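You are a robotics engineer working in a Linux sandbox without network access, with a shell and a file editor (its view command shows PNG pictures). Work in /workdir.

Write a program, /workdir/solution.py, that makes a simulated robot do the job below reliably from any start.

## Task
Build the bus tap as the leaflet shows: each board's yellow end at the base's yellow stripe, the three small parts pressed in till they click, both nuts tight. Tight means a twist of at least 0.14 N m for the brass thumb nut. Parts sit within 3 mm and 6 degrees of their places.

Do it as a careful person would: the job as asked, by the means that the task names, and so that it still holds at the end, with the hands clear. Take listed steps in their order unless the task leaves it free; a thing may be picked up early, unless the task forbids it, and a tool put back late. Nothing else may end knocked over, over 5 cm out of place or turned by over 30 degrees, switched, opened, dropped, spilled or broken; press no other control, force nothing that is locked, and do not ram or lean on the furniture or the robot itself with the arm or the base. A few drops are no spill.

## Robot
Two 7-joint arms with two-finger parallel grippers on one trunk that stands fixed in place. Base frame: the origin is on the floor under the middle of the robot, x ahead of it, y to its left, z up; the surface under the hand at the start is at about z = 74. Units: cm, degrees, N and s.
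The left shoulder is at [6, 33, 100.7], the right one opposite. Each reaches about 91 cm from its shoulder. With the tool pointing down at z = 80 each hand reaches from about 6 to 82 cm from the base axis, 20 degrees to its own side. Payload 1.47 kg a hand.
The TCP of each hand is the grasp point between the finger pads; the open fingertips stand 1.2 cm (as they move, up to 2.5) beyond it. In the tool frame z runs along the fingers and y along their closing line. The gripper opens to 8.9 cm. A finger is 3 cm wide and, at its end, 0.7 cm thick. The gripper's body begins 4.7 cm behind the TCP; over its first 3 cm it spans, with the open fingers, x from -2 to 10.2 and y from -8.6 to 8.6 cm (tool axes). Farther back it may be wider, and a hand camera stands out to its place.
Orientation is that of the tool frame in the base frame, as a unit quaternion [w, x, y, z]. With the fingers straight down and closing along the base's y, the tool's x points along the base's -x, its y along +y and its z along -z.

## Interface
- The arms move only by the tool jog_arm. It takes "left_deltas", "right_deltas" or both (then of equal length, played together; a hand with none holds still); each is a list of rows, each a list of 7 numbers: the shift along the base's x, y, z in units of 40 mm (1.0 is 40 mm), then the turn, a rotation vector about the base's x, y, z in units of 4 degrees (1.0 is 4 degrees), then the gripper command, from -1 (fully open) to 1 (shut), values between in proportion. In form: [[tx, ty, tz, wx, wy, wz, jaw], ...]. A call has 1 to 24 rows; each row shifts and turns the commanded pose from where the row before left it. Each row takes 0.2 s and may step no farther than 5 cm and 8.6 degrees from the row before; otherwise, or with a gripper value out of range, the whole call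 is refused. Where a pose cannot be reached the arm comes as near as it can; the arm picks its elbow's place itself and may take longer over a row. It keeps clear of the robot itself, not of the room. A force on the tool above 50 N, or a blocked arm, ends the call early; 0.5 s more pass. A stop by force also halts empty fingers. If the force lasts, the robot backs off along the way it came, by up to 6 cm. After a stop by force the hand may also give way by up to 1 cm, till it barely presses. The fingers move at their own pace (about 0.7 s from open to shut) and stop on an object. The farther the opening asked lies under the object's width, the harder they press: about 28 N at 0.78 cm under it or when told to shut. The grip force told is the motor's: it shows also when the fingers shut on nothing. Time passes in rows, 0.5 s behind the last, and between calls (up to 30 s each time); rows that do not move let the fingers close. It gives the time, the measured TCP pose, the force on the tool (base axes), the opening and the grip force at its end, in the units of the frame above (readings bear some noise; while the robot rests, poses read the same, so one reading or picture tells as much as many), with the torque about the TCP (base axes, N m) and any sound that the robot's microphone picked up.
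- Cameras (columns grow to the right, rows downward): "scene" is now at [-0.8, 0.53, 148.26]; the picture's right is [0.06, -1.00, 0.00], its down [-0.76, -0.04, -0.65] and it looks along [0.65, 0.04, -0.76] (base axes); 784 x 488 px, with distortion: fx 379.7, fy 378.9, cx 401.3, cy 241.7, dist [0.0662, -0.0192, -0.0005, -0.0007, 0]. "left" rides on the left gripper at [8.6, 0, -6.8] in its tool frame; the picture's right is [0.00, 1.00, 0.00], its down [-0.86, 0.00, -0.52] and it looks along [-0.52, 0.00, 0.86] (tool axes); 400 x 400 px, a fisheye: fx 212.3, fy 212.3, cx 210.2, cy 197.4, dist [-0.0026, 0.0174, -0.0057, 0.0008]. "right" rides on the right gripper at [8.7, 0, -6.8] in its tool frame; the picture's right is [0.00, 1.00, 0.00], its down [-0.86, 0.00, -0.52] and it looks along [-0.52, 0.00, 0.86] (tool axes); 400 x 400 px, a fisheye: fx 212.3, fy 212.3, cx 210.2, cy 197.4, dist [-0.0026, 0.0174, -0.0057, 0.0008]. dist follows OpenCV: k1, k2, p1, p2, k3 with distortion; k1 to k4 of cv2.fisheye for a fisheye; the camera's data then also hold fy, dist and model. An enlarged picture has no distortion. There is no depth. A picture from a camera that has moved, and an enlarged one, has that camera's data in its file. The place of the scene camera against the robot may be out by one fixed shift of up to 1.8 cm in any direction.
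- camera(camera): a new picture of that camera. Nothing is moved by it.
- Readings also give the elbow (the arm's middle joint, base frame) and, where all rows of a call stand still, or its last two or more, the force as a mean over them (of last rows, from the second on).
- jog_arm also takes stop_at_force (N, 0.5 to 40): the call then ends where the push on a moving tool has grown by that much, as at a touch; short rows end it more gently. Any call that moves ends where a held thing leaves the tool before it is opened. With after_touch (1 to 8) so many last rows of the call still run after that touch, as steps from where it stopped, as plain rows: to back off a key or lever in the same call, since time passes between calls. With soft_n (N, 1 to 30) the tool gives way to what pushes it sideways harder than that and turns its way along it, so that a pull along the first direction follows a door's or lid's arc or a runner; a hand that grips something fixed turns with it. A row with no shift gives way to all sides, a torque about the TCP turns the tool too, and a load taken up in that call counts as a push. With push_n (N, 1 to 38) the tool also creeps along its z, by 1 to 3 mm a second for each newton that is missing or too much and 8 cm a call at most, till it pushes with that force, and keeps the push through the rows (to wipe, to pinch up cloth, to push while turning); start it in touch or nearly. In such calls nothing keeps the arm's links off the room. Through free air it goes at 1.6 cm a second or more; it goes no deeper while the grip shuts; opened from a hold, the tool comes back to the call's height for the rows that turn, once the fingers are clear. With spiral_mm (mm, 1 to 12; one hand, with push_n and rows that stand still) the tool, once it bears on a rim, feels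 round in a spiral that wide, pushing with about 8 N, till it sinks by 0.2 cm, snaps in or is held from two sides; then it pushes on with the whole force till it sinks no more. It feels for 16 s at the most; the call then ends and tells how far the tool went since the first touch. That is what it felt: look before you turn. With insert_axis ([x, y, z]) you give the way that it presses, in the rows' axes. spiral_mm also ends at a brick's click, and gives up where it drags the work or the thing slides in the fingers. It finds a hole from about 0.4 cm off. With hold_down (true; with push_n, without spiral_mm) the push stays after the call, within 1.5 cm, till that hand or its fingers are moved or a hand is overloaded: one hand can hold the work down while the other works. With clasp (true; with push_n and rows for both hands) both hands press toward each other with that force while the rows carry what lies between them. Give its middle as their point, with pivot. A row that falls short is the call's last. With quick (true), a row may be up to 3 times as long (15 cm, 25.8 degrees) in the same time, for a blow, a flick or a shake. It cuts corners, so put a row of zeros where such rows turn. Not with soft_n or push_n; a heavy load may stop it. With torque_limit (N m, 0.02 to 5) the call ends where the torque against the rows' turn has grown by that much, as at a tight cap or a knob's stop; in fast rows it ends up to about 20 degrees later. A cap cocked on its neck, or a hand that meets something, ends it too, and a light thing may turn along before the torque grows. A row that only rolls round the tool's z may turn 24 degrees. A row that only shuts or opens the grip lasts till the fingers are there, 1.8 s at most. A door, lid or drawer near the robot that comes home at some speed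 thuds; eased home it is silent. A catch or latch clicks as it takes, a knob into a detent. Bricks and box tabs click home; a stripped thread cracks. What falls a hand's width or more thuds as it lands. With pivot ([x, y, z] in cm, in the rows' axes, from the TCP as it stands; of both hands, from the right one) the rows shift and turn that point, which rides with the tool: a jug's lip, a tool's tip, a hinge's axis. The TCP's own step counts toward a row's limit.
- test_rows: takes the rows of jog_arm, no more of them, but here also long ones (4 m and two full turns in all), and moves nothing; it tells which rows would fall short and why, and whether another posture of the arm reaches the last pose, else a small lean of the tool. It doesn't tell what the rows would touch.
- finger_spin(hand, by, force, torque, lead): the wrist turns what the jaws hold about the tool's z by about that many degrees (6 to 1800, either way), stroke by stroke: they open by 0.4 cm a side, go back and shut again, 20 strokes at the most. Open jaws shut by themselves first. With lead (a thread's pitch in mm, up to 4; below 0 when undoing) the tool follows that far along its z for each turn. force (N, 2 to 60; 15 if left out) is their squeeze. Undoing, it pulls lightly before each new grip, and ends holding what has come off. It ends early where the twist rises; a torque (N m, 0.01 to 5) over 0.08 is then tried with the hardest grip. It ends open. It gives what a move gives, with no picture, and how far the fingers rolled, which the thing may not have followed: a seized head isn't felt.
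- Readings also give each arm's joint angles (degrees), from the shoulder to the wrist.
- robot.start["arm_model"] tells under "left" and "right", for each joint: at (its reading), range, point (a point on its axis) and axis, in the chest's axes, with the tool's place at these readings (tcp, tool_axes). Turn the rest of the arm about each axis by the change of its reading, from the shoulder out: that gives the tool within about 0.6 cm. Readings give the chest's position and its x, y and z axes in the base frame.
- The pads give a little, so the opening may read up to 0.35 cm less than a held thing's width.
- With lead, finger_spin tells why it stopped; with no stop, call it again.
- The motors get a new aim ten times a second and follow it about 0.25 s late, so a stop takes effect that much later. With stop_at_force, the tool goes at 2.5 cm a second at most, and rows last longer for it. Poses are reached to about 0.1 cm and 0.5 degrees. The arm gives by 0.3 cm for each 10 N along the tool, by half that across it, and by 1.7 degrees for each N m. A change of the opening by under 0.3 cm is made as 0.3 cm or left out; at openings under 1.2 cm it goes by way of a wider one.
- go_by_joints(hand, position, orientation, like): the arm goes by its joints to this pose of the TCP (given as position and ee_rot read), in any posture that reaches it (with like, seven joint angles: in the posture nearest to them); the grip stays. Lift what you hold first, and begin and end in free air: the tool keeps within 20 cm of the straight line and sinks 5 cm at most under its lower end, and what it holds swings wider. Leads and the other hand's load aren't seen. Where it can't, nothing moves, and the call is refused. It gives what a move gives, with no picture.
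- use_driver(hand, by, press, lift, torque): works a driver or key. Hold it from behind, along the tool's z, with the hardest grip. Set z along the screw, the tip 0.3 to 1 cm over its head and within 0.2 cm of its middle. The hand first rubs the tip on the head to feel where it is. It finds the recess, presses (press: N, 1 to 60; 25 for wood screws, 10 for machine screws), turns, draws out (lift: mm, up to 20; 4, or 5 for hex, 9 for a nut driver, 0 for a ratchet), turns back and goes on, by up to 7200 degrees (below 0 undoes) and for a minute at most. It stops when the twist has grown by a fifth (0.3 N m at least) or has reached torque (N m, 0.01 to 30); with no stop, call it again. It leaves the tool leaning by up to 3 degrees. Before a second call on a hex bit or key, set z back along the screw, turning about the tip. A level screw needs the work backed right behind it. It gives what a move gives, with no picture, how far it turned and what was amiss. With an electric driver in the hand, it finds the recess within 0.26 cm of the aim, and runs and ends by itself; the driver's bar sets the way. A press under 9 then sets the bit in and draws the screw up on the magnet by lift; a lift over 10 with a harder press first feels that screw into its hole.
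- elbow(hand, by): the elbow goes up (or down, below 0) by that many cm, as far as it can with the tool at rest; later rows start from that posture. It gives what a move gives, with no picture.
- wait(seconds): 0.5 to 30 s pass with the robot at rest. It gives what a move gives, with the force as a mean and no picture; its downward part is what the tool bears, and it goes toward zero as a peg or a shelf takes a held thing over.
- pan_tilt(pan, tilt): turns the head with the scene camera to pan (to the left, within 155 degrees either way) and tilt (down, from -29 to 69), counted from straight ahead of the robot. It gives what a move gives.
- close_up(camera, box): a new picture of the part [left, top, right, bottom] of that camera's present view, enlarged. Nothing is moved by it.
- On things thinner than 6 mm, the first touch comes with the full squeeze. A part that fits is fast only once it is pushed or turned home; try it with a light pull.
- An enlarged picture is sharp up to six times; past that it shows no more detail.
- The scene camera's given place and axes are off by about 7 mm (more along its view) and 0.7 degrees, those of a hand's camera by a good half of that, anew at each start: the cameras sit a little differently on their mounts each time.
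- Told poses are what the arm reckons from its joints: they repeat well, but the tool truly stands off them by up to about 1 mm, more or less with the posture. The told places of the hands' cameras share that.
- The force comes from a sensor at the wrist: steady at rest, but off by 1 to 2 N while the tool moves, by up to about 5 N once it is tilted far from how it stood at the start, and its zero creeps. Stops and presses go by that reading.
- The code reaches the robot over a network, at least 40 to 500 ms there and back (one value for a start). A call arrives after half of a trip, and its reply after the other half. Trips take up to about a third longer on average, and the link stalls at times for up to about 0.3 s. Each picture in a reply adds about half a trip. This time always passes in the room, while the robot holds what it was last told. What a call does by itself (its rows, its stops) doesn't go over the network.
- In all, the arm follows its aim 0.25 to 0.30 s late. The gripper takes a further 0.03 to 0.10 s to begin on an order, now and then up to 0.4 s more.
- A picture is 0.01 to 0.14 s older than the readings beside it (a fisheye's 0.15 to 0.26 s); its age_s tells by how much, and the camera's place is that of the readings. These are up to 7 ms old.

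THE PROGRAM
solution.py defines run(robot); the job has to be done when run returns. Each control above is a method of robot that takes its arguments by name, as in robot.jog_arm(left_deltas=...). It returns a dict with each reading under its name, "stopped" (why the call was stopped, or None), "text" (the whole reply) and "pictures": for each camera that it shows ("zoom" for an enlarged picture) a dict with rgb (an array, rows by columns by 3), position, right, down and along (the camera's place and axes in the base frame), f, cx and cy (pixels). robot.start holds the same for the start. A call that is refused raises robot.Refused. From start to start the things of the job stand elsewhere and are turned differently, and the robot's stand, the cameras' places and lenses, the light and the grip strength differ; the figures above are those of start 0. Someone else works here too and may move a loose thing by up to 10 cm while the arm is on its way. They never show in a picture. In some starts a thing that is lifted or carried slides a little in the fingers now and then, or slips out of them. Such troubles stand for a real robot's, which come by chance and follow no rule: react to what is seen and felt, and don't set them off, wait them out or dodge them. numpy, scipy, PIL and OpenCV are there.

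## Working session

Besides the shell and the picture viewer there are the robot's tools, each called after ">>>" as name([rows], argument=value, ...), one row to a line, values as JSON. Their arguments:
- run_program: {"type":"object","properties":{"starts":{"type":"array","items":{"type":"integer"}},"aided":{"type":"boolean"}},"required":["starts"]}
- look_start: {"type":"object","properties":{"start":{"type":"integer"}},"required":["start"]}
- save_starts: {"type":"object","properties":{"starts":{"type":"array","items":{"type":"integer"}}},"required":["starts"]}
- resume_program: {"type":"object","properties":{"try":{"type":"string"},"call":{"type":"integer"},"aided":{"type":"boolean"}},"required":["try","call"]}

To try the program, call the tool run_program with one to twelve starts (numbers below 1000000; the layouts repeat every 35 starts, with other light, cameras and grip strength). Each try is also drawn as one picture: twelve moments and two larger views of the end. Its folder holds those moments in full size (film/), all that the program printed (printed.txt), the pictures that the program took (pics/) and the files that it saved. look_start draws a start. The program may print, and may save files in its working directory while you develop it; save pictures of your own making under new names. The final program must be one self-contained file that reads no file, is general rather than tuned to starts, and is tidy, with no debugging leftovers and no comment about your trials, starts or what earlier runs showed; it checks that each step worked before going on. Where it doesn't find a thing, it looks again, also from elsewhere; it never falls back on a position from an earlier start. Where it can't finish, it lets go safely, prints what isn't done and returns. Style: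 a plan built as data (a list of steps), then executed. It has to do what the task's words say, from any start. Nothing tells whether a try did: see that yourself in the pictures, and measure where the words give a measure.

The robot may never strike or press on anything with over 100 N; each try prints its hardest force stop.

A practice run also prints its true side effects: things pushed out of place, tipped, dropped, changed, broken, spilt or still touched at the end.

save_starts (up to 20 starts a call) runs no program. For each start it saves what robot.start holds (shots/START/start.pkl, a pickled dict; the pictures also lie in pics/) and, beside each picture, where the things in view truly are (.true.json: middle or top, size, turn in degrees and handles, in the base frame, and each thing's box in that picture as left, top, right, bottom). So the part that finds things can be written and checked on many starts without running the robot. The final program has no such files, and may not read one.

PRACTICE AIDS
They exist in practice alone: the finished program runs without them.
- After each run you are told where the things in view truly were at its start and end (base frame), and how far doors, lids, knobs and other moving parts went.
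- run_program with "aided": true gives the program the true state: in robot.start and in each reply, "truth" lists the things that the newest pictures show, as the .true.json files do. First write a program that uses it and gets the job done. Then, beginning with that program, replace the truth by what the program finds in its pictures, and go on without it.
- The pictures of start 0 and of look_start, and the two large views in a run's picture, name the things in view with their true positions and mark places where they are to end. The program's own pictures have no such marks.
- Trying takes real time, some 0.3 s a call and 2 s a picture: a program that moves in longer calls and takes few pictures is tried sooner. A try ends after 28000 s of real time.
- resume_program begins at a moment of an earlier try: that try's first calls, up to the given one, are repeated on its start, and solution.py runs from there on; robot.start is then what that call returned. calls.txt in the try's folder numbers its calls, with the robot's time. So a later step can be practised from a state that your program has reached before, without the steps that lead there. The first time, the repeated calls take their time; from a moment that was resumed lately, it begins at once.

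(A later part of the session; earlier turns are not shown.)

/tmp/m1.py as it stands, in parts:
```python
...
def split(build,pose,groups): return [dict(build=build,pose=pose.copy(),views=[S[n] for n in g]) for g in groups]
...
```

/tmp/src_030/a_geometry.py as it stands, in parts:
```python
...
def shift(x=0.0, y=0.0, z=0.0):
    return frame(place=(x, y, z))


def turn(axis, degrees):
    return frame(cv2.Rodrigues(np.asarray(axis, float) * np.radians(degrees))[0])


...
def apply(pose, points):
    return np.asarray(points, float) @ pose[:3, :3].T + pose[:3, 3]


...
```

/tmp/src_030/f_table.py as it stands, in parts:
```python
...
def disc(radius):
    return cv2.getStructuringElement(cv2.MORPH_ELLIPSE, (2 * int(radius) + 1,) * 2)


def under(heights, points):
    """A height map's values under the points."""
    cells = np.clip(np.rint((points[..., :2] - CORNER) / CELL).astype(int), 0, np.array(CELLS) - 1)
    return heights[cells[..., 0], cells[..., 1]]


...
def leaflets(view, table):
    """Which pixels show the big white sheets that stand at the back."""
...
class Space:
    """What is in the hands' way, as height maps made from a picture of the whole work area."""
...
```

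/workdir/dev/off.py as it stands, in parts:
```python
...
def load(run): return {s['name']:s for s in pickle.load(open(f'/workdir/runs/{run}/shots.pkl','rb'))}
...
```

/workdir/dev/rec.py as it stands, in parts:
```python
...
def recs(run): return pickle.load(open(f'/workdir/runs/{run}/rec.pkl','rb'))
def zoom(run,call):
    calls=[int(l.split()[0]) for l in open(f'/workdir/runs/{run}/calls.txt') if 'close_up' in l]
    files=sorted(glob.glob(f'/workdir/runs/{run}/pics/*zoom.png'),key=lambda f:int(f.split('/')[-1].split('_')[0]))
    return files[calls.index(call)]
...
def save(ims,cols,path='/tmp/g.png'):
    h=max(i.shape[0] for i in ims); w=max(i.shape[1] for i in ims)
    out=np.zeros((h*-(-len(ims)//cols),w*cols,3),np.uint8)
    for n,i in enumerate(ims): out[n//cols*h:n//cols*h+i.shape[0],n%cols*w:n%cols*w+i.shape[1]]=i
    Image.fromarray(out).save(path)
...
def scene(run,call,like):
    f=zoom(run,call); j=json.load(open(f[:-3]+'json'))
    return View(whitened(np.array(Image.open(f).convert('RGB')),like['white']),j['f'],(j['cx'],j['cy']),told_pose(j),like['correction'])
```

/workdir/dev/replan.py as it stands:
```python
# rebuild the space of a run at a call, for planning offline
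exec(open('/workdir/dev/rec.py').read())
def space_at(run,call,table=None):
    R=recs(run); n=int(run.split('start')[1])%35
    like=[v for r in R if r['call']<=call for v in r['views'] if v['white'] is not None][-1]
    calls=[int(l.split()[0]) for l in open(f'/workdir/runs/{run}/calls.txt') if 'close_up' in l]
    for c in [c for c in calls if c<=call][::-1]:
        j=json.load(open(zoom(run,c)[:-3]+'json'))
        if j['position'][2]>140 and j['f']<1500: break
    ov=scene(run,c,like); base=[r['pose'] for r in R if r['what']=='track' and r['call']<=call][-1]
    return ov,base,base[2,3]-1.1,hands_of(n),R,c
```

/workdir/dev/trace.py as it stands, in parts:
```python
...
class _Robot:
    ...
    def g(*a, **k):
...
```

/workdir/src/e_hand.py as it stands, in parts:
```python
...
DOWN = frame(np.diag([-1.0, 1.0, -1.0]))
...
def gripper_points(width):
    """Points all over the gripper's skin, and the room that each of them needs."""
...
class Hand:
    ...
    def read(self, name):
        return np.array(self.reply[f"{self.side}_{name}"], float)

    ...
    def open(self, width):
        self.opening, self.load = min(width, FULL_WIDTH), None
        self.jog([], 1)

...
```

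```bash
cd /workdir/runs; sed -n 400,445p 032_start73/log.txt | cut -c1-260; echo; sed -n 326,340p 032_start73/log.txt | cut -c1-420
```

```text
[775 t1431 r2641]      jog_arm left {'push_n': 2} [59.19, 5.99, 84.31] F [0.7, -0.3, 2.2] T [-0.09, 0.06, 0.05] w 1.2   
[775 t1431 r2641]       off press [ 0.07  0.08 -0.  ] [ 0.6 -0.4  0.1]
[780 t1437 r2655]   track 780 far [-0.04  0.  ] -0.08 [0.93 1.  ]   TRUE d[ 0.06 -0.02  0.03] yaw40.0 tilt0
[781 t1437 r2657]    merit seating 781 0.91 [0.88 0.99] [0.03 0.03 5.62]/[-0.1  0.7  0.4]   TRUE d[-0.01 -0.06 -0.  ] yaw40.0 tilt0
[781 t1437 r2657]   seating 0
[781 t1437 r2657] ===== stack nut [4.3  2.   6.58] False
[786 t1444 r2670]   recognise nut [786] scene 0.89 [0.91 0.84]  [71.29  5.19 75.29]/[62.9 -0.   0. ]   TRUE d[ 0.41  0.01 -0.39] yaw-37.0 tilt0
[789 t1450 r2678]   recognise nut [789]  0.83 [0.75 1.  ]  [71.61  5.35 74.98]/[87.3 -7.   0. ]   TRUE d[ 0.09 -0.15 -0.08] yaw-37.0 tilt0
[793 t1458 r2691]   recognise nut [789, 793]  0.77 [0.69 0.97]  [71.61  5.26 75.05]/[-71.4  -0.2  -0. ]   TRUE d[ 0.09 -0.06 -0.15] yaw-37.0 tilt0
[793 t1458 r2691]   plan left FINAL cost 0.88 w2.1 o3.3 gc0.00 [71.61  5.26 77.05] yaw-167 tilt0 -> [61.17 10.2  83.81] yaw70 tilt0 0.4s
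[798 t1469 r2705]    merit pick 798 0.69 [0.59 0.92] [71.64  5.26 75.05]/[-167.1   -0.     0.2]   TRUE d[ 0.06 -0.06 -0.15] yaw-37.0 tilt0
[804 t1479 r2720]   picked 2.04 offset [0.03 0.   0.02] [ 39.  72. -47.  42.  45.  78.  23.]
[807 t1484 r2731]   track 807 far [0.02 0.02] -0.0 [0.94 1.  ]   TRUE d[ 0.06 -0.04  0.03] yaw40.0 tilt0
[809 t1487 r2737]   load 809 moved [0.05 0.03 0.05] [-0.  -0.1  0. ] [0.62 0.49]   TRUE d[ 0.05 -0.06 -0.11] yaw-160.0 tilt1
[809 t1487 r2737]   track 809  [ 0. -0.] -0.0 [0. 0.]   TRUE d[ 0.05 -0.04  0.03] yaw40.0 tilt0
[812 t1492 r2745]   lined up: off [-0.02 -0.04  0.01] [-0.  -0.3  0.1] [  54.   38.  -40.   93.   27.   60. -104.]
[813 t1495 r2764]      jog_arm left {'push_n': 7} [61.26, 10.26, 84.4] F [-1.0, -0.9, 5.8] T [0.05, 0.05, -0.02] w 2.04   
[813 t1495 r2764]       off press [-0.   -0.04  0.52] [-0.1  0.3 -0.1]
[814 t1498 r2788]      jog_arm left {'push_n': 7} [61.27, 10.27, 84.39] F [-1.6, -0.9, 7.6] T [0.05, 0.1, -0.01] w 2.0   
[814 t1498 r2788]       off press [ 0.01 -0.04  0.51] [ 0.   0.3 -0.1]
[815 t1544 r2959]      finger_spin left {'by': 720, 'force': 15, 'torque': 0.07} [61.21, 10.26, 84.14] F [0.1, -0.1, -0.3] T [0.02, 0.05, 0.0] w 3.12   ['fingers rolled: 720.0']
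[819 t1549 r2966] !! track the base is no longer where it was
[819 t1549 r2966] !! seating the base is no longer where it was
[819 t1549 r2966] !! carry_out the base is no longer where it was
[819 t1549 r2966] ===== stack nut [4.3  2.   6.58] True
[826 t1560 r2985]   track 826 far [0.04 0.11] 0.55 [0.93 1.  ]   TRUE d[ 0.09 -0.05  0.03] yaw40.0 tilt0
[827 t1560 r2986]    merit seating 827 0.65 [0.72 0.48] [4.27 1.95 6.95]/[-0.3 -0.3  0.3]   TRUE d[ 0.09  0.01 -0.08] yaw-156.0 tilt0
[827 t1560 r2986]   seating 0.37
[832 t1567 r2992]   track 832 far [-0.02 -0.02] -0.2 [0.89 1.  ]   TRUE d[ 0.1  -0.02  0.03] yaw40.0 tilt0
[836 t1575 r3025]      jog_arm left {'push_n': 7} [61.17, 10.31, 84.18] F [-0.6, -0.7, 6.9] T [0.1, 0.19, 0.0] w 2.0   
[837 t1623 r3260]      finger_spin left {'by': 720, 'force': 15, 'torque': 0.07} [61.13, 10.25, 84.03] F [0.3, -0.3, -0.5] T [0.04, 0.07, 0.01] w 3.12   ['fingers rolled: 720.0']
[841 t1627 r3266] !! track the base is no longer where it was
[841 t1627 r3266] !! seating the base is no longer where it was
[841 t1627 r3266] !! carry_out the base is no longer where it was
[841 t1627 r3266] ===== stack nut [4.3  2.   6.58] True
[848 t1638 r3283]   track 848 far [0.03 0.04] 0.35 [0.91 1.  ]   TRUE d[ 0.1  -0.07  0.03] yaw40.0 tilt0
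[849 t1638 r3285]    merit seating 849 0.67 [0.72 0.55] [4.28 1.96 6.74]/[-0.3 -0.4  0.2]   TRUE d[ 0.11 -0.03 -0.07] yaw-155.0 tilt0
[849 t1638 r3285]   seating 0.16
[854 t1645 r3292]   track 854 far [-0.01 -0.01] -0.2 [0.9 1. ]   TRUE d[ 0.1  -0.06  0.03] yaw40.0 tilt0
[858 t1653 r3327]      jog_arm left {'push_n': 7} [61.13, 10.32, 84.0] F [-0.9, -0.5, 8.1] T [0.06, 0.17, 0.0] w 2.0   
[859 t1707 r3587]      finger_spin left {'by': 720, 'force': 15, 'torque': 0.07} [61.02, 10.45, 83.89] F [0.6, -0.3, -0.3] T [0.04, 0.13, 0.0] w 3.12 the twist at the wrist rose to the torque asked for  ['fingers rolled: 677.0']
[863 t1712 r3596]   track 863 far [-0.01  0.05] 0.22 [0.92 1.  ]   TRUE d[ 0.13 -0.09  0.03] yaw41.0 tilt0
[864 t1712 r3598]    merit seating 864 0.69 [0.76 0.52] [4.29 1.99 6.69]/[-0.2 -0.   1. ]   TRUE d[ 0.06  0.02 -0.12] yaw-157.0 tilt0
[864 t1712 r3598]   seating 0.11
[864 t1712 r3598] ===== stack nut [-4.3  -2.    6.58] False
[869 t1718 r3609]   recognise nut [869] scene 0.87 [0.9 0.8]  [76.02  9.21 74.84]/[34.4 -0.1 -0. ]   TRUE d[-0.02 -0.01  0.06] yaw14.0 tilt0

[656 t1212 r2148]   recognise spacer [656]  0.89 [0.84 0.99]  [ 41.95 -20.96  75.28]/[135.7   0.2   0.1]   TRUE d[ 0.05  0.06 -0.08] yaw135.0 tilt0
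[659 t1218 r2155]   recognise spacer [656, 659]  0.86 [0.79 0.94]  [ 41.94 -20.95  75.29]/[135.6  -0.5   0.3]   TRUE d[ 0.06  0.05 -0.09] yaw135.0 tilt0
[659 t1218 r2156]   plan right FINAL cost 0.96 w5.2 o6.4 gc0.00 [ 41.96 -20.96  77.23] yaw136 tilt1 -> [62.47  8.73 81.68] yaw-140 tilt0 0.1s
[664 t1228 r2167]    merit pick 664 0.78 [0.75 0.86] [ 41.97 -20.99  75.29]/[-44.1   0.5  -0.3]   TRUE d[ 0.03  0.09 -0.09] yaw135.0 tilt0
[668 t1235 r2176]   picked 5.12 offset [-0.03  0.    0.02] [ 130.   -5. -113.  147.   -8.   32.   68.]
[669 t1235 r2177]     TEST right hand would fall short: row 13, 14 (row 13: joint 1 at its end (1 is at the shoulder); short by 2.1 cm and 5.0 degrees; another posture of the arm reaches the last pose)
[670 t1235 r2179]     TEST right hand would fall short: row 13, 14 (row 13: joint 1 at its end (1 is at the shoulder); short by 2.1 cm and 5.0 degrees; another posture of the arm reaches the last pose)
[671 t1235 r2180]     TEST right hand would fall short: row 13, 14 (row 13: joint 1 at its end (1 is at the shoulder); short by 2.1 cm and 5.0 degrees; another posture of the arm reaches the last pose)
[675 t1243 r2194] !! line_up the robot refused a move (it found no way there; nothing moved)
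[675 t1243 r2194] !! carry_out the robot refused a move (it found no way there; nothing moved)
[675 t1243 r2194] ===== stack spacer [4.3  0.   4.52] True
[679 t1257 r2219]      jog_arm right {'stop_at_force': 3} [42.07, -27.07, 77.27] F [-0.5, 0.7, -0.1] T [-0.08, -0.07, 0.0] w 5.12 stopped in row 9 (right hand): the force on the tool changed by as much as was asked; the   
[689 t1279 r2249]   track 689 far [-0.01 -0.02] 0.01 [0.91 1.  ]   TRUE d[ 0.03 -0.06  0.03] yaw40.0 tilt0
[690 t1279 r2251]    merit seating 690 0.22 [0.28 0.07] [ 4.28 -0.04  4.28]/[ 0.6 -1.2  1.3]   TRUE d[ 0.02  0.04 -2.3 ] yaw-140.0 tilt0
[690 t1279 r2251]   seating inf
```

```bash
cd /workdir/runs; sed -n 187,275p 032_start51/log.txt | grep -v "scene" | cut -c1-230
```

```text
[372 t682 r1180] ===== stack spacer [-4.3   0.    4.52] False
[383 t699 r1213]   recognise spacer [383]  0.64 [0.54 0.88]  [ 64.26 -13.72  74.72]/[ 118.5  -83.6 -118.5]   TRUE d[5.24 1.52 0.68] yaw170.0 tilt0
[386 t705 r1224]   recognise spacer [383, 386]  0.38 [0.23 0.76]  [ 65.17 -14.11  74.35]/[ -65.2  -82.9 -123.3]   TRUE d[4.33 1.91 1.05] yaw170.0 tilt0
[401 t732 r1273]   recognise spacer [401]  0.64 [0.49 0.98]  [54.16  6.31 75.73]/[164.1 -81.7 -83.1]   TRUE d[-16.86  -3.31   1.27] yaw113.0 tilt0
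[404 t738 r1283]   recognise spacer [401, 404]  0.52 [0.28 0.99]  [54.25  6.44 75.39]/[137.8 -83.4 -54.7]   TRUE d[-16.95  -3.44   1.61] yaw113.0 tilt0
[407 t741 r1288]   recognise spacer [407]  0.66 [0.52 1.  ]  [53.49  6.41 74.4 ]/[157.5 -84.8 -75.5]   TRUE d[-16.19  -3.41   2.6 ] yaw113.0 tilt0
[410 t747 r1299]   recognise spacer [407, 410]  0.47 [0.24 0.96]  [52.81  7.88 74.21]/[-119.5  -89.7  -68.9]   TRUE d[-15.51  -4.88   2.79] yaw113.0 tilt0
[413 t753 r1308]   recognise spacer [413]  0.58 [0.4 1. ]  [74.61 42.9  74.48]/[ 51.  -90.  -51.8]   TRUE d[-37.31 -39.9    2.52] yaw113.0 tilt0
[416 t759 r1316]   recognise spacer [413, 416]  0.39 [0.23 0.75]  [74.7  42.08 76.05]/[ 84.  -61.5 -83.6]   TRUE d[-37.4  -39.08   0.95] yaw113.0 tilt0
[422 t776 r1340]   recognise spacer [422]  0.53 [0.49 0.9 ]  [ 64.17 -14.62  75.24]/[ 110.5  -75.  -110.9]   TRUE d[5.33 2.42 0.16] yaw170.0 tilt0
[426 t785 r1355]   recognise spacer [422, 426]  0.35 [0.17 0.78]  [ 64.52 -14.68  76.  ]/[108.1 -89.9 -78.9]   TRUE d[ 4.98  2.48 -0.6 ] yaw170.0 tilt0
[429 t793 r1366]   recognise spacer [429]  0.85 [0.85 0.85]  [ 75.56 -24.27  74.9 ]/[28.2  2.3  4.7]   TRUE d[ 0.04 -0.03  0.5 ] yaw30.0 tilt0
[429 t793 r1367]   recognise spacer [429]  0.86 [0.83 0.96]  [ 69.7  -12.46  74.87]/[169.9   7.6   3.6]   TRUE d[-0.2   0.26  0.53] yaw170.0 tilt0
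[429 t793 r1367]   recognise spacer [429]  0.66 [0.54 0.95]  [ 75.07 -16.44  75.09]/[105.2 -73.2 -42.5]   TRUE d[-5.57  4.24  0.31] yaw170.0 tilt0
[429 t793 r1367]   recognise spacer [429]  0.62 [0.46 1.  ]  [74.72  1.15 74.46]/[-119.6  -81.7  117.2]   TRUE d[ -5.22 -13.35   0.94] yaw170.0 tilt0
[429 t793 r1367]   from hand [72.  -4.  73.9] ['[ 69.7  -12.46  74.87]/[169.9   7.6   3.6]', '[ 75.56 -24.27  74.9 ]/[28.2  2.3  4.7]']
[432 t801 r1378]   recognise spacer [432]  0.97 [0.95 0.99]  [ 69.46 -12.23  75.25]/[169.9  -0.6  -0. ]   TRUE d[0.04 0.03 0.15] yaw170.0 tilt0
[435 t806 r1386]   recognise spacer [432, 435]  0.90 [0.87 0.92]  [ 69.44 -12.22  75.39]/[170.1  -0.4   0.1]   TRUE d[0.06 0.02 0.01] yaw170.0 tilt0
[435 t806 r1386]   plan right FINAL cost 0.95 w5.2 o6.4 gc0.00 [ 69.45 -12.22  77.33] yaw170 tilt0 -> [37.24  3.07 81.44] yaw-66 tilt0 0.1s
[440 t815 r1397]    merit pick 440 0.84 [0.83 0.85] [ 69.47 -12.26  75.39]/[170.1  -0.4   0.1]   TRUE d[0.03 0.06 0.01] yaw170.0 tilt0
[442 t818 r1402]      jog_arm right {'stop_at_force': 4.0} [69.55, -12.25, 79.81] F [-0.8, 0.2, 0.7] T [-0.04, -0.16, -0.05] w 6.37 stopped in row 3 (right hand): the force on the tool changed by as much as was asked; the   
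[445 t822 r1408] !! pick the fingers did not get hold of the spacer
[445 t822 r1408] !! carry_out the fingers did not get hold of the spacer
[445 t822 r1408] ===== stack spacer [-4.3   0.    4.52] False
[464 t846 r1463]   recognise spacer [464]  0.93 [0.91 0.98]  [ 75.61 -24.34  75.26]/[30.3 -0.7 -0.1]   TRUE d[-0.01  0.04  0.14] yaw30.0 tilt0
[468 t856 r1477]   recognise spacer [464, 468]  0.88 [0.77 0.91]  [ 75.59 -24.28  75.36]/[30.4 -0.7  0.1]   TRUE d[ 0.01 -0.02  0.04] yaw30.0 tilt0
[468 t856 r1477]   plan right FINAL cost 0.75 w5.2 o6.4 gc0.00 [ 75.57 -24.29  77.3 ] yaw-150 tilt1 -> [37.24  3.07 81.44] yaw-66 tilt0 0.1s
[474 t869 r1495]    merit pick 474 0.80 [0.79 0.84] [ 75.57 -24.32  75.36]/[-149.9    0.7   -0.1]   TRUE d[0.03 0.02 0.04] yaw30.0 tilt0
[479 t879 r1509]   picked 5.13 offset [ 0.02  0.   -0.03] [ 30.  70. -52.  52.  50.  75. -41.]
[482 t884 r1522]   track 482 far [-0.04  0.01] 0.07 [0.74 1.  ]   TRUE d[ 0.01 -0.07  0.06] yaw-66.0 tilt0
[484 t887 r1531]   load 484 moved [ 0.01 -0.03  0.02] [ 0.   0.2 -0.2] [0.84 0.66]   TRUE d[-0.05  0.04  0.05] yaw114.0 tilt1
[484 t887 r1531]   track 484  [-0.01  0.01] 0.03 [0.77 1.  ]   TRUE d[ 0.   -0.08  0.06] yaw-66.0 tilt0
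[487 t893 r1540]   lined up: off [0.   0.04 0.08] [-0.3  0.6  0.1] [107.  20. -60. 124.  23.  49. -82.]
[488 t896 r1551]      jog_arm right {'push_n': 7} [37.35, 3.05, 82.6] F [0.5, -1.3, 0.2] T [-0.12, -0.03, -0.05] w 5.13   
[488 t896 r1551]       off press [0.09 0.05 1.17] [-0.3 -0.5 -0. ]
[489 t898 r1574]      jog_arm right {'push_n': 7} [37.37, 3.07, 81.35] F [0.5, 0.4, 5.9] T [-0.07, 0.12, -0.01] w 5.13   
[489 t898 r1574]       off press [ 0.07  0.07 -0.08] [-0.6 -0.6 -0.1]
[490 t900 r1600]      jog_arm right {'push_n': 2} [37.29, 3.0, 81.33] F [0.9, 1.4, 2.5] T [-0.06, -0.01, -0.04] w 5.13   
[490 t900 r1600]       off press [ 0.11 -0.03 -0.1 ] [-0.6 -0.5 -0.1]
[495 t906 r1621]   track 495 far [0.22 0.04] 0.05 [0.85 1.  ]   TRUE d[-0.12  0.1   0.06] yaw-66.0 tilt0
[496 t906 r1624]    merit seating 496 0.86 [0.83 0.92] [-4.31 -0.03  4.46]/[ 0.5 -3.1  0.4]   TRUE d[-0.14  0.08  0.06] yaw114.0 tilt0
[496 t906 r1624]   seating 0
[496 t906 r1624] ===== stack spacer [4.3  0.   4.52] False
[514 t929 r1679]   recognise spacer [514]  0.96 [0.95 0.97]  [ 69.51 -12.27  75.26]/[169.8  -0.5   0. ]   TRUE d[-0.01  0.07  0.14] yaw170.0 tilt0
[518 t939 r1694]   recognise spacer [514, 518]  0.88 [0.62 0.99]  [ 69.47 -12.16  75.3 ]/[-10.   -0.1   0.2]   TRUE d[ 0.03 -0.04  0.1 ] yaw170.0 tilt0
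[518 t939 r1694]   plan right FINAL cost 3.32 w5.2 o6.4 gc0.00 [ 69.47 -12.16  77.24] yaw170 tilt0 -> [40.85 -4.92 81.47] yaw-66 tilt0 0.1s
[523 t949 r1707]    merit pick 523 0.87 [0.89 0.85] [ 69.4  -12.24  75.3 ]/[169.8   0.2  -0.2]   TRUE d[0.1  0.04 0.1 ] yaw170.0 tilt0
[525 t953 r1711]      jog_arm right {'stop_at_force': 4.0} [69.36, -12.23, 79.23] F [-0.9, 0.6, -0.4] T [-0.08, -0.09, -0.01] w 6.37 stopped in row 3 (right hand): the force on the tool changed by as much as was asked; the   
[528 t957 r1716] !! pick the fingers did not get hold of the spacer
[528 t957 r1716] !! carry_out the fingers did not get hold of the spacer
[528 t957 r1716] ===== stack spacer [4.3  0.   4.52] False
```

```bash
cd /workdir; cat > /tmp/v1.py <<'EOF'
exec(open('/workdir/dev/rec.py').read())
ims=[]
for run,c in (('032_start51',440),('032_start51',523),('032_start51',518),('032_start73',819),('032_start73',841),('032_start73',863)):
    ims.append(cv2.resize(np.array(Image.open(zoom(run,c)).convert('RGB')),(420,420)))
save(ims,3)
EOF
python3 /tmp/v1.py; sed -n 275,300p runs/032_start51/log.txt | grep -v scene | cut -c1-220; sed -n 438,446p runs/032_start51/calls.txt | cut -c1-400
```

```text
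[545 t985 r1774]   recognise spacer [545]  0.95 [0.95 0.97]  [ 69.51 -12.28  75.26]/[169.9  -0.5   0.1]   TRUE d[-0.01  0.08  0.14] yaw170.0 tilt0
[549 t995 r1789]   recognise spacer [545, 549]  0.89 [0.67 0.99]  [ 69.47 -12.2   75.37]/[169.9  -0.1   0.1]   TRUE d[ 0.03 -0.    0.03] yaw170.0 tilt0
[549 t995 r1791]   plan right stage cost 0.98 w1.0 o2.2 gc0.00 [ 69.48 -12.19  77.15] yaw-100 tilt0 -> [ 48.   -21.    76.88] yaw135 tilt0 1.8s
[555 t1011 r1812]    merit pick 555 0.80 [0.78 0.85] [ 69.51 -12.22  75.37]/[170.   -0.1   0. ]   TRUE d[-0.01  0.02  0.03] yaw170.0 tilt0
[559 t1019 r1822]   picked 0.99 offset [-0.04  0.   -0.03] [ 44.  60. -44.  68.  41.  67. -80.]
[563 t1032 r1850]      jog_arm right {'stop_at_force': 3} [48.05, -20.96, 77.11] F [0.0, 0.4, -0.1] T [-0.06, -0.02, -0.01] w 0.99 stopped in row 7 (right hand): the force on the tool changed by as much as was asked; the
[568 t1038 r1861]   recognise spacer [568]  0.92 [0.89 1.  ]  [ 47.92 -20.88  75.  ]/[45.8  0.3  5.9]   TRUE d[ 0.08 -0.12  0.4 ] yaw45.0 tilt0
[571 t1044 r1872]   recognise spacer [568, 571]  0.86 [0.81 0.88]  [ 48.05 -21.05  75.43]/[45.3  0.4 -0. ]   TRUE d[-0.05  0.05 -0.03] yaw45.0 tilt0
[571 t1044 r1872]   plan right FINAL cost 0.69 w5.2 o6.4 gc0.00 [ 48.06 -21.04  77.37] yaw-135 tilt0 -> [40.85 -4.92 81.47] yaw114 tilt0 0.1s
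[576 t1052 r1883]    merit pick 576 0.73 [0.69 0.83] [ 48.1  -21.04  75.43]/[45.1  0.4 -0. ]   TRUE d[-0.1   0.04 -0.03] yaw45.0 tilt0
[583 t1066 r1901]   picked 5.13 offset [ 0.01  0.   -0.01] [ 82.  27. -66. 133.  38.  42. -56.]
[586 t1070 r1914]   track 586 far [-0.06 -0.1 ] -0.11 [0.91 0.96]   TRUE d[-0.    0.08  0.06] yaw-66.0 tilt0
[588 t1074 r1922]   load 588 moved [0.06 0.01 0.07] [-0.   0.1 -0.2] [0.81 0.67]   TRUE d[ 0.01 -0.04  0.1 ] yaw-67.0 tilt1
[588 t1074 r1922]   track 588  [-0.    0.01] -0.01 [0.88 0.88]   TRUE d[-0.01  0.08  0.06] yaw-66.0 tilt0
[591 t1079 r1931]   lined up: off [0.07 0.07 0.09] [-0.6 -0.   0. ] [118.  53. -91. 126.  58.  70.  64.]
[592 t1082 r1941]      jog_arm right {'push_n': 7} [40.79, -4.84, 82.67] F [-0.2, 1.7, -0.2] T [-0.01, -0.02, 0.02] w 5.13   
[592 t1082 r1941]       off press [0.04 0.07 1.15] [ 0.1 -0.5 -0. ]
[593 t1085 r1966]      jog_arm right {'push_n': 7} [40.81, -4.82, 81.41] F [-1.2, 0.5, 6.3] T [-0.06, 0.01, 0.02] w 5.13   
[593 t1085 r1966]       off press [ 0.02  0.09 -0.11] [ 0.  -0.2 -0.2]
438 811.6 s jog_arm
439 814.6 s jog_arm
440 814.9 s close_up
441 816.7 s jog_arm
442 818.1 s jog_arm
443 819.6 s jog_arm
444 820.9 s jog_arm
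445 822.4 s jog_arm
446 822.9 s test_rowsTraceback (most recent call last):
  File "/tmp/v1.py", line 4, in <module>
    ims.append(cv2.resize(np.array(Image.open(zoom(run,c)).convert('RGB')),(420,420)))
                                              ~~~~^^^^^^^
  File "<string>", line 9, in zoom
ValueError: 819 is not in list
```

View /tmp/g.png

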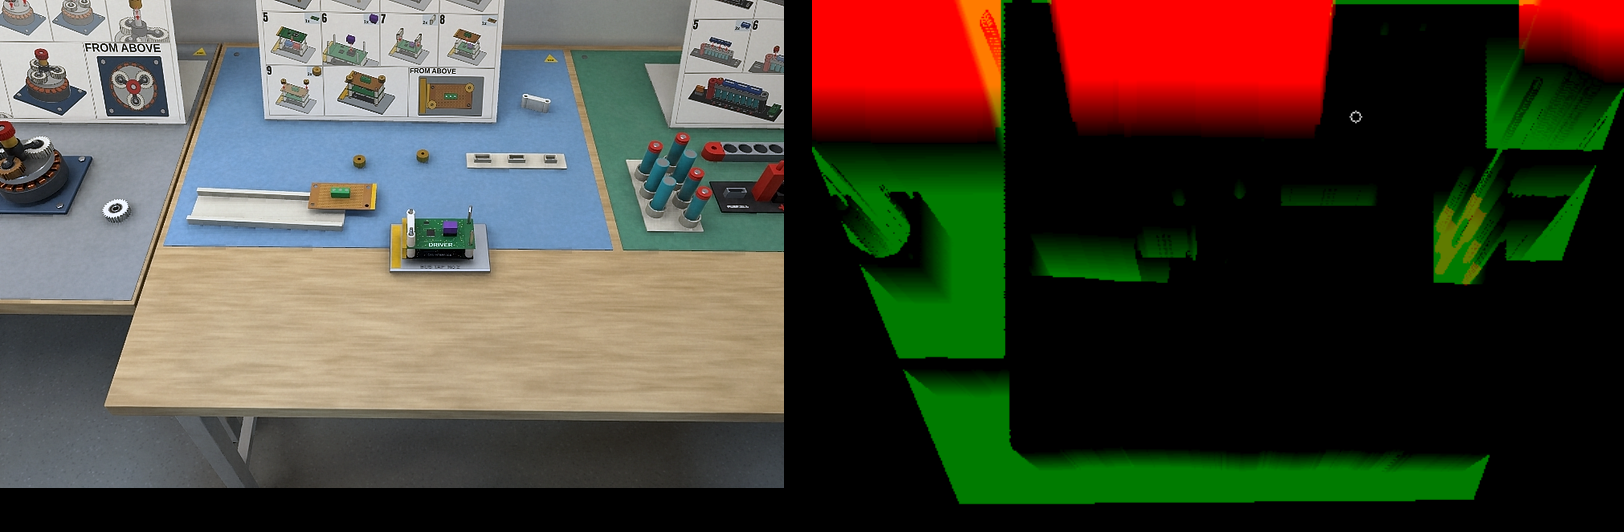

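```bash
cd /workdir; sed -n 816,822p runs/032_start73/calls.txt; cat > /tmp/v1.py <<'EOF'
exec(open('/workdir/dev/rec.py').read())
ims=[]
for run,c in (('032_start51',440),('032_start51',523),('032_start51',518),('032_start73',818),('032_start73',840),('032_start73',862)):
    ims.append(cv2.resize(np.array(Image.open(zoom(run,c)).convert('RGB')),(420,420)))
save(ims,3)
EOF
python3 /tmp/v1.py
```

```text
816 1546.6 s test_rows
817 1548.6 s jog_arm
818 1548.9 s close_up
819 1549.5 s test_rows
820 1553.6 s jog_arm
821 1555.3 s go_by_joints
822 1555.6 s close_up
```

View /tmp/g.png

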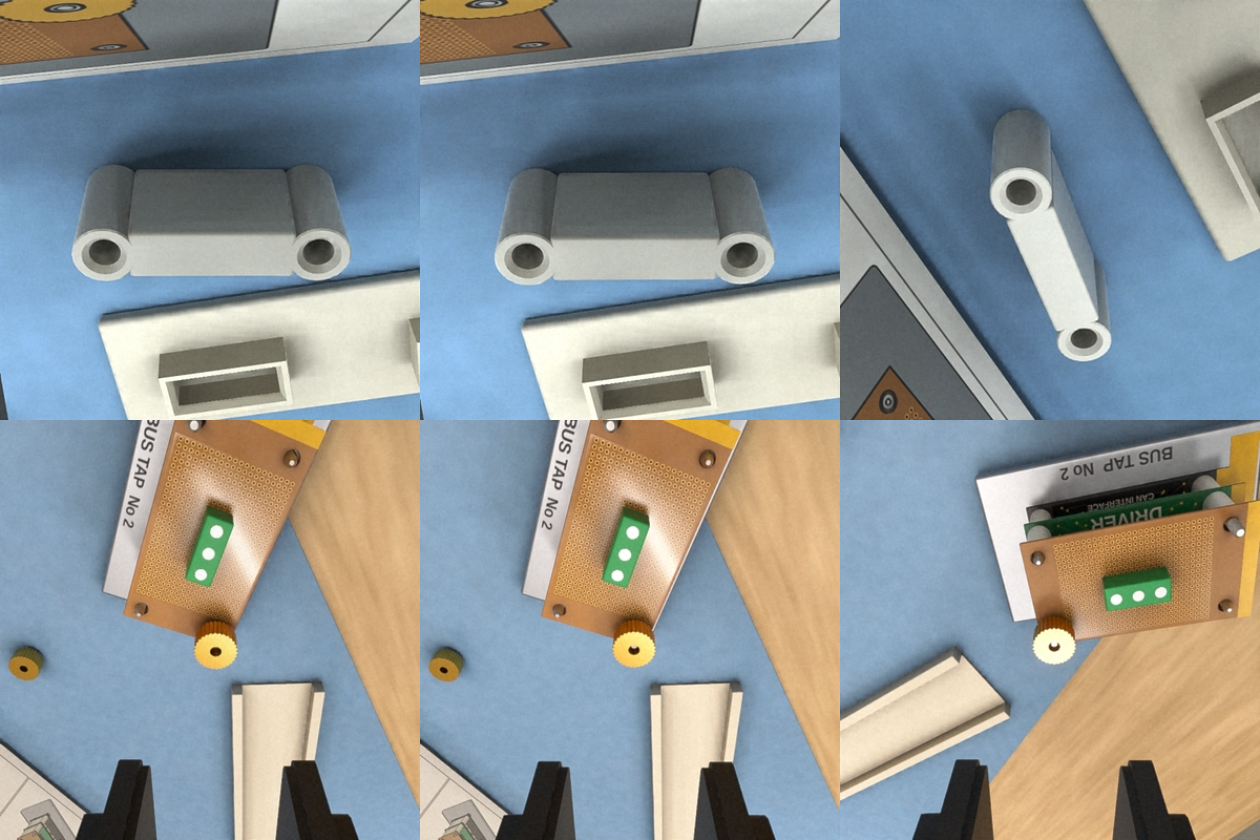

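```bash
cd /workdir; python3 - <<'EOF'
import json,glob
j=json.load(open(sorted(glob.glob('shots/16/pics/*scene*.true.json'))[0]))
for t in (j if isinstance(j,list) else j['things']): print(str(t)[:230])
EOF
cat > /tmp/v2.py <<'EOF'
exec(open('/workdir/dev/replan.py').read())
ov,base,table,hands,R,c=space_at('032_start51',440)
sp=Space(ov,table,[])
print(table)
for y in (-16,-14,-12,-10,-8):
    print(y,[round(float(under(sp.fixed,np.array([x,y,0.])))-table,1) for x in np.arange(72,86,1.)])
for z,x in ((79.81,69.55),(79.23,69.36),(77.33,69.45)):
    pose=shift(x,-12.25,z)@turn(Z,170)@DOWN
    pts,bulky=gripper_points(6.4); p=apply(pose,pts); close,wide=sp.maps[False]
    m=p[:,2]-np.where(bulky,under(wide,p),under(close,p)-0.1); i=m[bulky].argmin(); print(z,m[bulky][i],p[bulky][i],pts[bulky][i])
Image.fromarray(ov.rgb).save('/tmp/g.png')
EOF
python3 /tmp/v2.py
```

```text
{'name': 'bus tap base', 'centre': [39.5, -0.7, 78.0], 'size': [15.0, 9.0, 8.0], 'yaw': -67.0, 'tilt': 0, 'foot_top_z': [74.0, 82.0], 'box': [346, 256, 429, 324]}
{'name': 'black interface board', 'centre': [54.8, 17.4, 76.1], 'size': [10.6, 5.6, 1.0], 'yaw': -7.0, 'tilt': 0, 'foot_top_z': [75.6, 76.6], 'box': [289, 215, 324, 254]}
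{'name': 'green driver board', 'centre': [55.9, 26.1, 76.1], 'size': [10.6, 5.6, 1.0], 'yaw': -7.0, 'tilt': 0, 'foot_top_z': [75.6, 76.6], 'box': [249, 212, 286, 251]}
{'name': 'brown perfboard', 'centre': [57.7, -1.6, 74.9], 'size': [10.6, 5.6, 1.5], 'yaw': 21.0, 'tilt': 0, 'foot_top_z': [74.2, 75.7], 'box': [371, 206, 409, 245]}
{'name': 'white spacer bar', 'centre': [52.8, -25.2, 75.4], 'size': [1.2, 5.1, 2.4], 'yaw': -165.0, 'tilt': 0, 'foot_top_z': [74.2, 76.6], 'box': [481, 227, 505, 242]}
{'name': 'white spacer bar', 'centre': [39.0, 14.1, 75.2], 'size': [1.2, 5.1, 2.4], 'yaw': -164.0, 'tilt': 0, 'foot_top_z': [74.0, 76.4], 'box': [303, 287, 329, 303]}
{'name': 'white spacer bar', 'centre': [75.6, -24.3, 75.4], 'size': [1.2, 5.1, 2.4], 'yaw': 30.0, 'tilt': 0, 'foot_top_z': [74.2, 76.6], 'box': [465, 158, 483, 173]}
{'name': 'white spacer bar', 'centre': [69.5, -12.2, 75.4], 'size': [1.2, 5.1, 2.4], 'yaw': 170.0, 'tilt': 0, 'foot_top_z': [74.2, 76.6], 'box': [420, 178, 441, 190]}
{'name': 'blue transceiver module', 'centre': [58.1, -14.8, 75.2], 'size': [2.8, 2.0, 2.0], 'yaw': 29.0, 'tilt': 0, 'foot_top_z': [74.2, 76.2], 'box': [439, 211, 453, 225]}
{'name': 'red isolator module', 'centre': [57.6, -24.0, 75.2], 'size': [2.8, 2.0, 2.0], 'yaw': -46.0, 'tilt': 0, 'foot_top_z': [74.2, 76.2], 'box': [477, 211, 492, 226]}
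{'name': 'purple resistor plug', 'centre': [64.1, 13.0, 74.8], 'size': [2.0, 1.3, 2.0], 'yaw': -92.0, 'tilt': 90, 'foot_top_z': [74.2, 75.5], 'box': [325, 201, 334, 210]}
{'name': 'brass thumb nut', 'centre': [65.8, 0.7, 74.9], 'size': [2.1, 2.1, 1.4], 'yaw': 58.0, 'tilt': 0, 'foot_top_z': [74.2, 75.6], 'box': [375, 193, 384, 202]}
{'name': 'brass thumb nut', 'centre': [62.6, -4.4, 74.9], 'size': [2.1, 2.1, 1.4], 'yaw': 58.0, 'tilt': 0, 'foot_top_z': [74.2, 75.6], 'box': [396, 202, 405, 211]}
{'name': 'teal battery cell', 'centre': [53.3, -38.5, 78.1], 'size': [2.1, 2.1, 7.0], 'yaw': -90.0, 'tilt': 180, 'foot_top_z': [74.6, 81.6], 'box': [546, 209, 565, 233]}
{'name': 'teal battery cell', 'centre': [51.3, -43.3, 78.1], 'size': [2.1, 2.1, 7.0], 'yaw': -90.0, 'tilt': 0, 'foot_top_z': [74.6, 81.6], 'box': [570, 216, 589, 239]}
{'name': 'teal battery cell', 'centre': [57.3, -38.5, 78.1], 'size': [2.1, 2.1, 7.0], 'yaw': -90.0, 'tilt': 180, 'foot_top_z': [74.6, 81.6], 'box': [542, 196, 559, 219]}
73.89370810700277
-16 [np.float64(0.0), np.float64(0.0), np.float64(0.0), np.float64(0.0), np.float64(0.0), np.float64(0.0), np.float64(0.0), np.float64(0.0), np.float64(0.0), np.float64(0.0), np.float64(0.0), np.float64(0.0), np.float64(0.0), np.float64(0.0)]
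-14 [np.float64(0.0), np.float64(0.0), np.float64(0.0), np.float64(0.0), np.float64(0.0), np.float64(0.0), np.float64(0.0), np.float64(0.0), np.float64(0.0), np.float64(0.0), np.float64(0.0), np.float64(0.0), np.float64(0.0), np.float64(0.0)]
-12 [np.float64(0.0), np.float64(0.0), np.float64(0.0), np.float64(0.0), np.float64(0.0), np.float64(0.0), np.float64(0.0), np.float64(0.0), np.float64(0.0), np.float64(0.0), np.float64(0.0), np.float64(0.0), np.float64(0.0), np.float64(0.0)]
-10 [np.float64(0.0), np.float64(0.0), np.float64(0.0), np.float64(0.0), np.float64(0.0), np.float64(0.0), np.float64(0.0), np.float64(0.0), np.float64(0.0), np.float64(0.0), np.float64(0.0), np.float64(0.0), np.float64(0.0), np.float64(0.0)]
-8 [np.float64(0.0), np.float64(0.0), np.float64(0.0), np.float64(0.0), np.float64(0.0), np.float64(0.0), np.float64(0.0), np.float64(0.0), np.float64(0.0), np.float64(0.0), np.float64(0.0), np.float64(0.0), np.float64(0.0), np.float64(0.0)]
79.81 7.017594152984842 [ 67.911 -15.21   81.411] [-1.1    3.2   -1.601]
79.23 6.437594152984843 [ 67.721 -15.21   80.831] [-1.1    3.2   -1.601]
77.33 4.537594152984838 [ 67.811 -15.21   78.931] [-1.1    3.2   -1.601]
```

View /tmp/g.png

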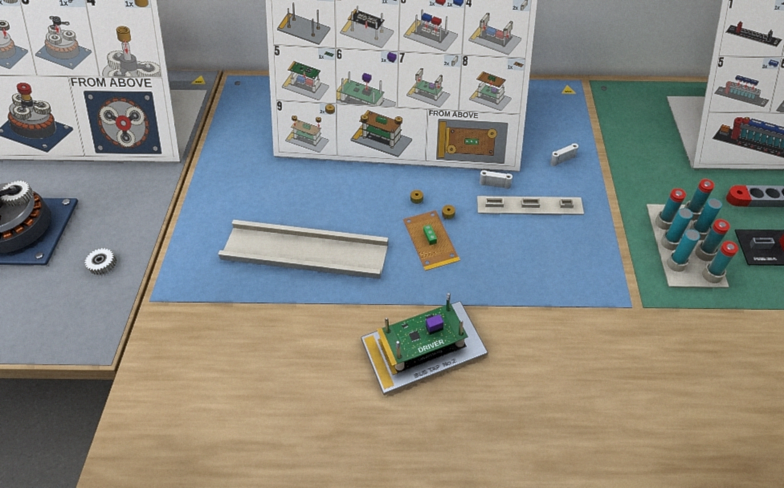

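```bash
cd /workdir; cat > /tmp/ovs.py <<'EOF'
exec(open('/workdir/dev/replan.py').read())
import os
def overviews(run):
    R=recs(run); like=[v for r in R for v in r['views'] if v['white'] is not None][-1]
    calls=[int(l.split()[0]) for l in open(f'/workdir/runs/{run}/calls.txt') if 'close_up' in l]
    files=sorted(glob.glob(f'/workdir/runs/{run}/pics/*zoom.png'),key=lambda f:int(f.split('/')[-1].split('_')[0]))
    out=[]
    for c,f in zip(calls,files):
        j=json.load(open(f[:-3]+'json'))
        if j['position'][2]>140 and j['f']<1500: out.append(scene(run,c,like))
    return out
EOF
cat > /tmp/v3.py <<'EOF'
exec(open('/tmp/ovs.py').read())
ims=[]
for run in sorted(os.listdir('runs')):
    if run[:3] in('030','031','032'):
        o=overviews(run); ms=[leaflets(v,74) for v in o]; a=[int(m.sum()/1000) for m in ms]; print(run,a)
        k=int(np.argmin(a)); im=o[k].rgb.copy(); im[ms[k]]=im[ms[k]]*[1,.5,.5]; ims.append(cv2.resize(im[:300],None,fx=.5,fy=.5,interpolation=cv2.INTER_AREA))
save(ims,4)
EOF
python3 /tmp/v3.py
```

```text
030_start0 [68, 67, 66, 65, 66, 66, 66, 65, 65, 65, 65, 65, 65, 65, 65, 65, 65, 65, 65, 65, 65]
030_start17 [70, 70, 74, 70, 70, 70, 70, 69, 70, 70, 70, 69, 69, 70, 70, 70]
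030_start2 [70, 75, 75, 75, 75, 74, 75, 75, 75, 75, 75, 70, 74, 70, 75, 70, 70, 70, 70]
030_start4 [71, 76, 76, 72, 72, 77, 72, 72, 77, 77, 77, 77, 77, 77, 77, 77, 77]
031_start53 [80, 84, 82, 83, 83, 82, 82, 82, 82, 81, 81, 82, 82, 82, 82, 82, 82]
031_start56 [57, 60, 59, 59, 63, 63, 59, 63, 59, 59, 59, 59, 59, 59, 59, 59]
031_start57 [85, 79, 79, 81, 82, 81, 82, 82, 82, 82, 82, 82, 82, 82, 82]
031_start60 [83, 81, 81, 80, 80, 79, 80, 80, 75, 80, 80, 80, 80, 80, 80]
032_start49 [62, 63, 58, 63, 63, 63, 64, 63, 63, 63, 63, 63, 63]
032_start51 [80, 78, 81, 78, 81, 81, 81, 78, 78, 78, 78, 78, 82, 82, 82]
032_start65 [74, 74, 72, 72, 72, 68, 68, 72, 72, 72, 72, 72, 72]
032_start69 [82, 81, 80, 81, 81, 81, 81, 81, 81, 81, 81, 81, 81]
032_start73 [65, 66, 64, 64, 65, 65, 64, 65, 64, 65, 64, 65, 65, 64, 64, 65, 64, 64, 64, 64]
032_start77 [80, 80, 82, 81, 81, 81, 81, 82, 82, 82, 82, 82, 82]
032_start78 [70, 75, 71, 76, 71, 76, 71, 71, 71, 71, 71, 71, 76]
032_start91 [66, 63, 64, 64, 64, 64, 64, 60, 64, 64, 59, 64, 59, 64, 64, 64, 63, 64]
```

View /tmp/g.png

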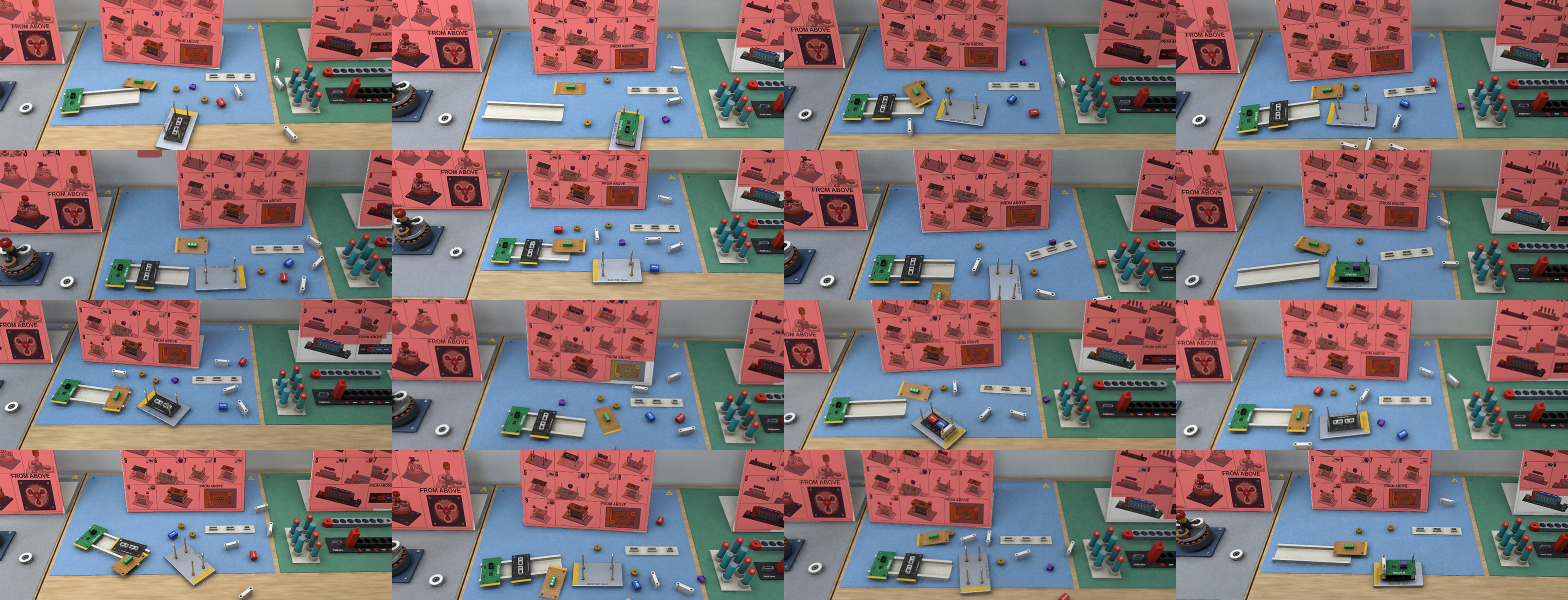

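```bash
cd /workdir; cat > /tmp/v4.py <<'EOF'
exec(open('/tmp/ovs.py').read())
def leaflets(view, table):
    """Which pixels show the big white sheets that stand at the back."""
    saturation, value, scale = view.hsv[..., 1], view.hsv[..., 2], view.scale([65, 0, table])
    pale = saturation < 0.2

    def sheets(brightness):
        white = pale & (value > brightness * np.percentile(value[pale], 90))
        white = cv2.morphologyEx(white.astype(np.uint8), cv2.MORPH_CLOSE, disc(2))
        white = ndimage.binary_fill_holes(np.pad(white, ((1, 0), (1, 1)), constant_values=1))[1:, 1:-1]
        return cv2.morphologyEx(white.astype(np.uint8), cv2.MORPH_OPEN, np.ones((int(4 * scale), int(7 * scale))))

    labels, _ = ndimage.label(sheets(0.78))
    bright = np.isin(labels, labels[0][labels[0] > 0])
    downwards = np.array([[0, 0, 0], [0, 1, 0], [0, 1, 0]])
    return ndimage.binary_dilation(bright, downwards, int(8 * scale), sheets(TH) > 0)
ims=[]
TH=float(sys.argv[1])
for run in sorted(os.listdir('runs')):
    if run[:3] in('030','031','032'):
        o=overviews(run); ms=[leaflets(v,74) for v in o]; a=[int(m.sum()/1000) for m in ms]; print(run,a)
        k=int(np.argmax(abs(np.array(a)-np.median(a)))); im=o[k].rgb.copy(); im[ms[k]]=im[ms[k]]*[1,.5,.5]; ims.append(cv2.resize(im[:300],None,fx=.5,fy=.5,interpolation=cv2.INTER_AREA))
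save(ims,4)
EOF
python3 /tmp/v4.py 0.66
```

```text
030_start0 [73, 70, 69, 68, 67, 67, 67, 72, 67, 67, 72, 72, 67, 72, 72, 72, 72, 72, 72, 72, 72]
030_start17 [79, 77, 78, 83, 83, 74, 83, 83, 83, 77, 74, 74, 74, 83, 83, 83]
030_start2 [71, 75, 75, 75, 75, 75, 75, 75, 75, 75, 75, 75, 75, 75, 75, 75, 75, 75, 75]
030_start4 [77, 82, 77, 78, 77, 78, 78, 79, 78, 78, 78, 78, 78, 78, 78, 78, 78]
031_start53 [83, 87, 86, 87, 87, 85, 86, 85, 85, 85, 85, 85, 86, 86, 86, 85, 86]
031_start56 [71, 74, 64, 72, 73, 73, 72, 73, 72, 72, 72, 72, 72, 72, 72, 72]
031_start57 [86, 80, 80, 82, 90, 82, 91, 83, 83, 82, 83, 83, 83, 83, 86]
031_start60 [91, 81, 82, 81, 81, 80, 80, 80, 82, 80, 80, 80, 80, 86, 86]
032_start49 [65, 66, 67, 66, 66, 67, 67, 66, 67, 67, 67, 66, 66]
032_start51 [85, 83, 82, 82, 82, 82, 82, 82, 82, 82, 82, 82, 82, 82, 82]
032_start65 [75, 75, 73, 73, 73, 73, 74, 74, 73, 73, 77, 77, 73]
032_start69 [83, 82, 80, 81, 82, 81, 82, 81, 81, 81, 81, 81, 81]
032_start73 [71, 72, 65, 65, 65, 65, 70, 65, 67, 65, 65, 65, 65, 65, 70, 65, 70, 64, 70, 70]
032_start77 [80, 81, 82, 82, 82, 82, 82, 82, 82, 82, 82, 82, 82]
032_start78 [75, 76, 76, 77, 76, 76, 76, 77, 76, 76, 77, 77, 77]
032_start91 [74, 72, 73, 66, 73, 66, 67, 73, 66, 73, 73, 73, 73, 73, 73, 73, 67, 73]
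```

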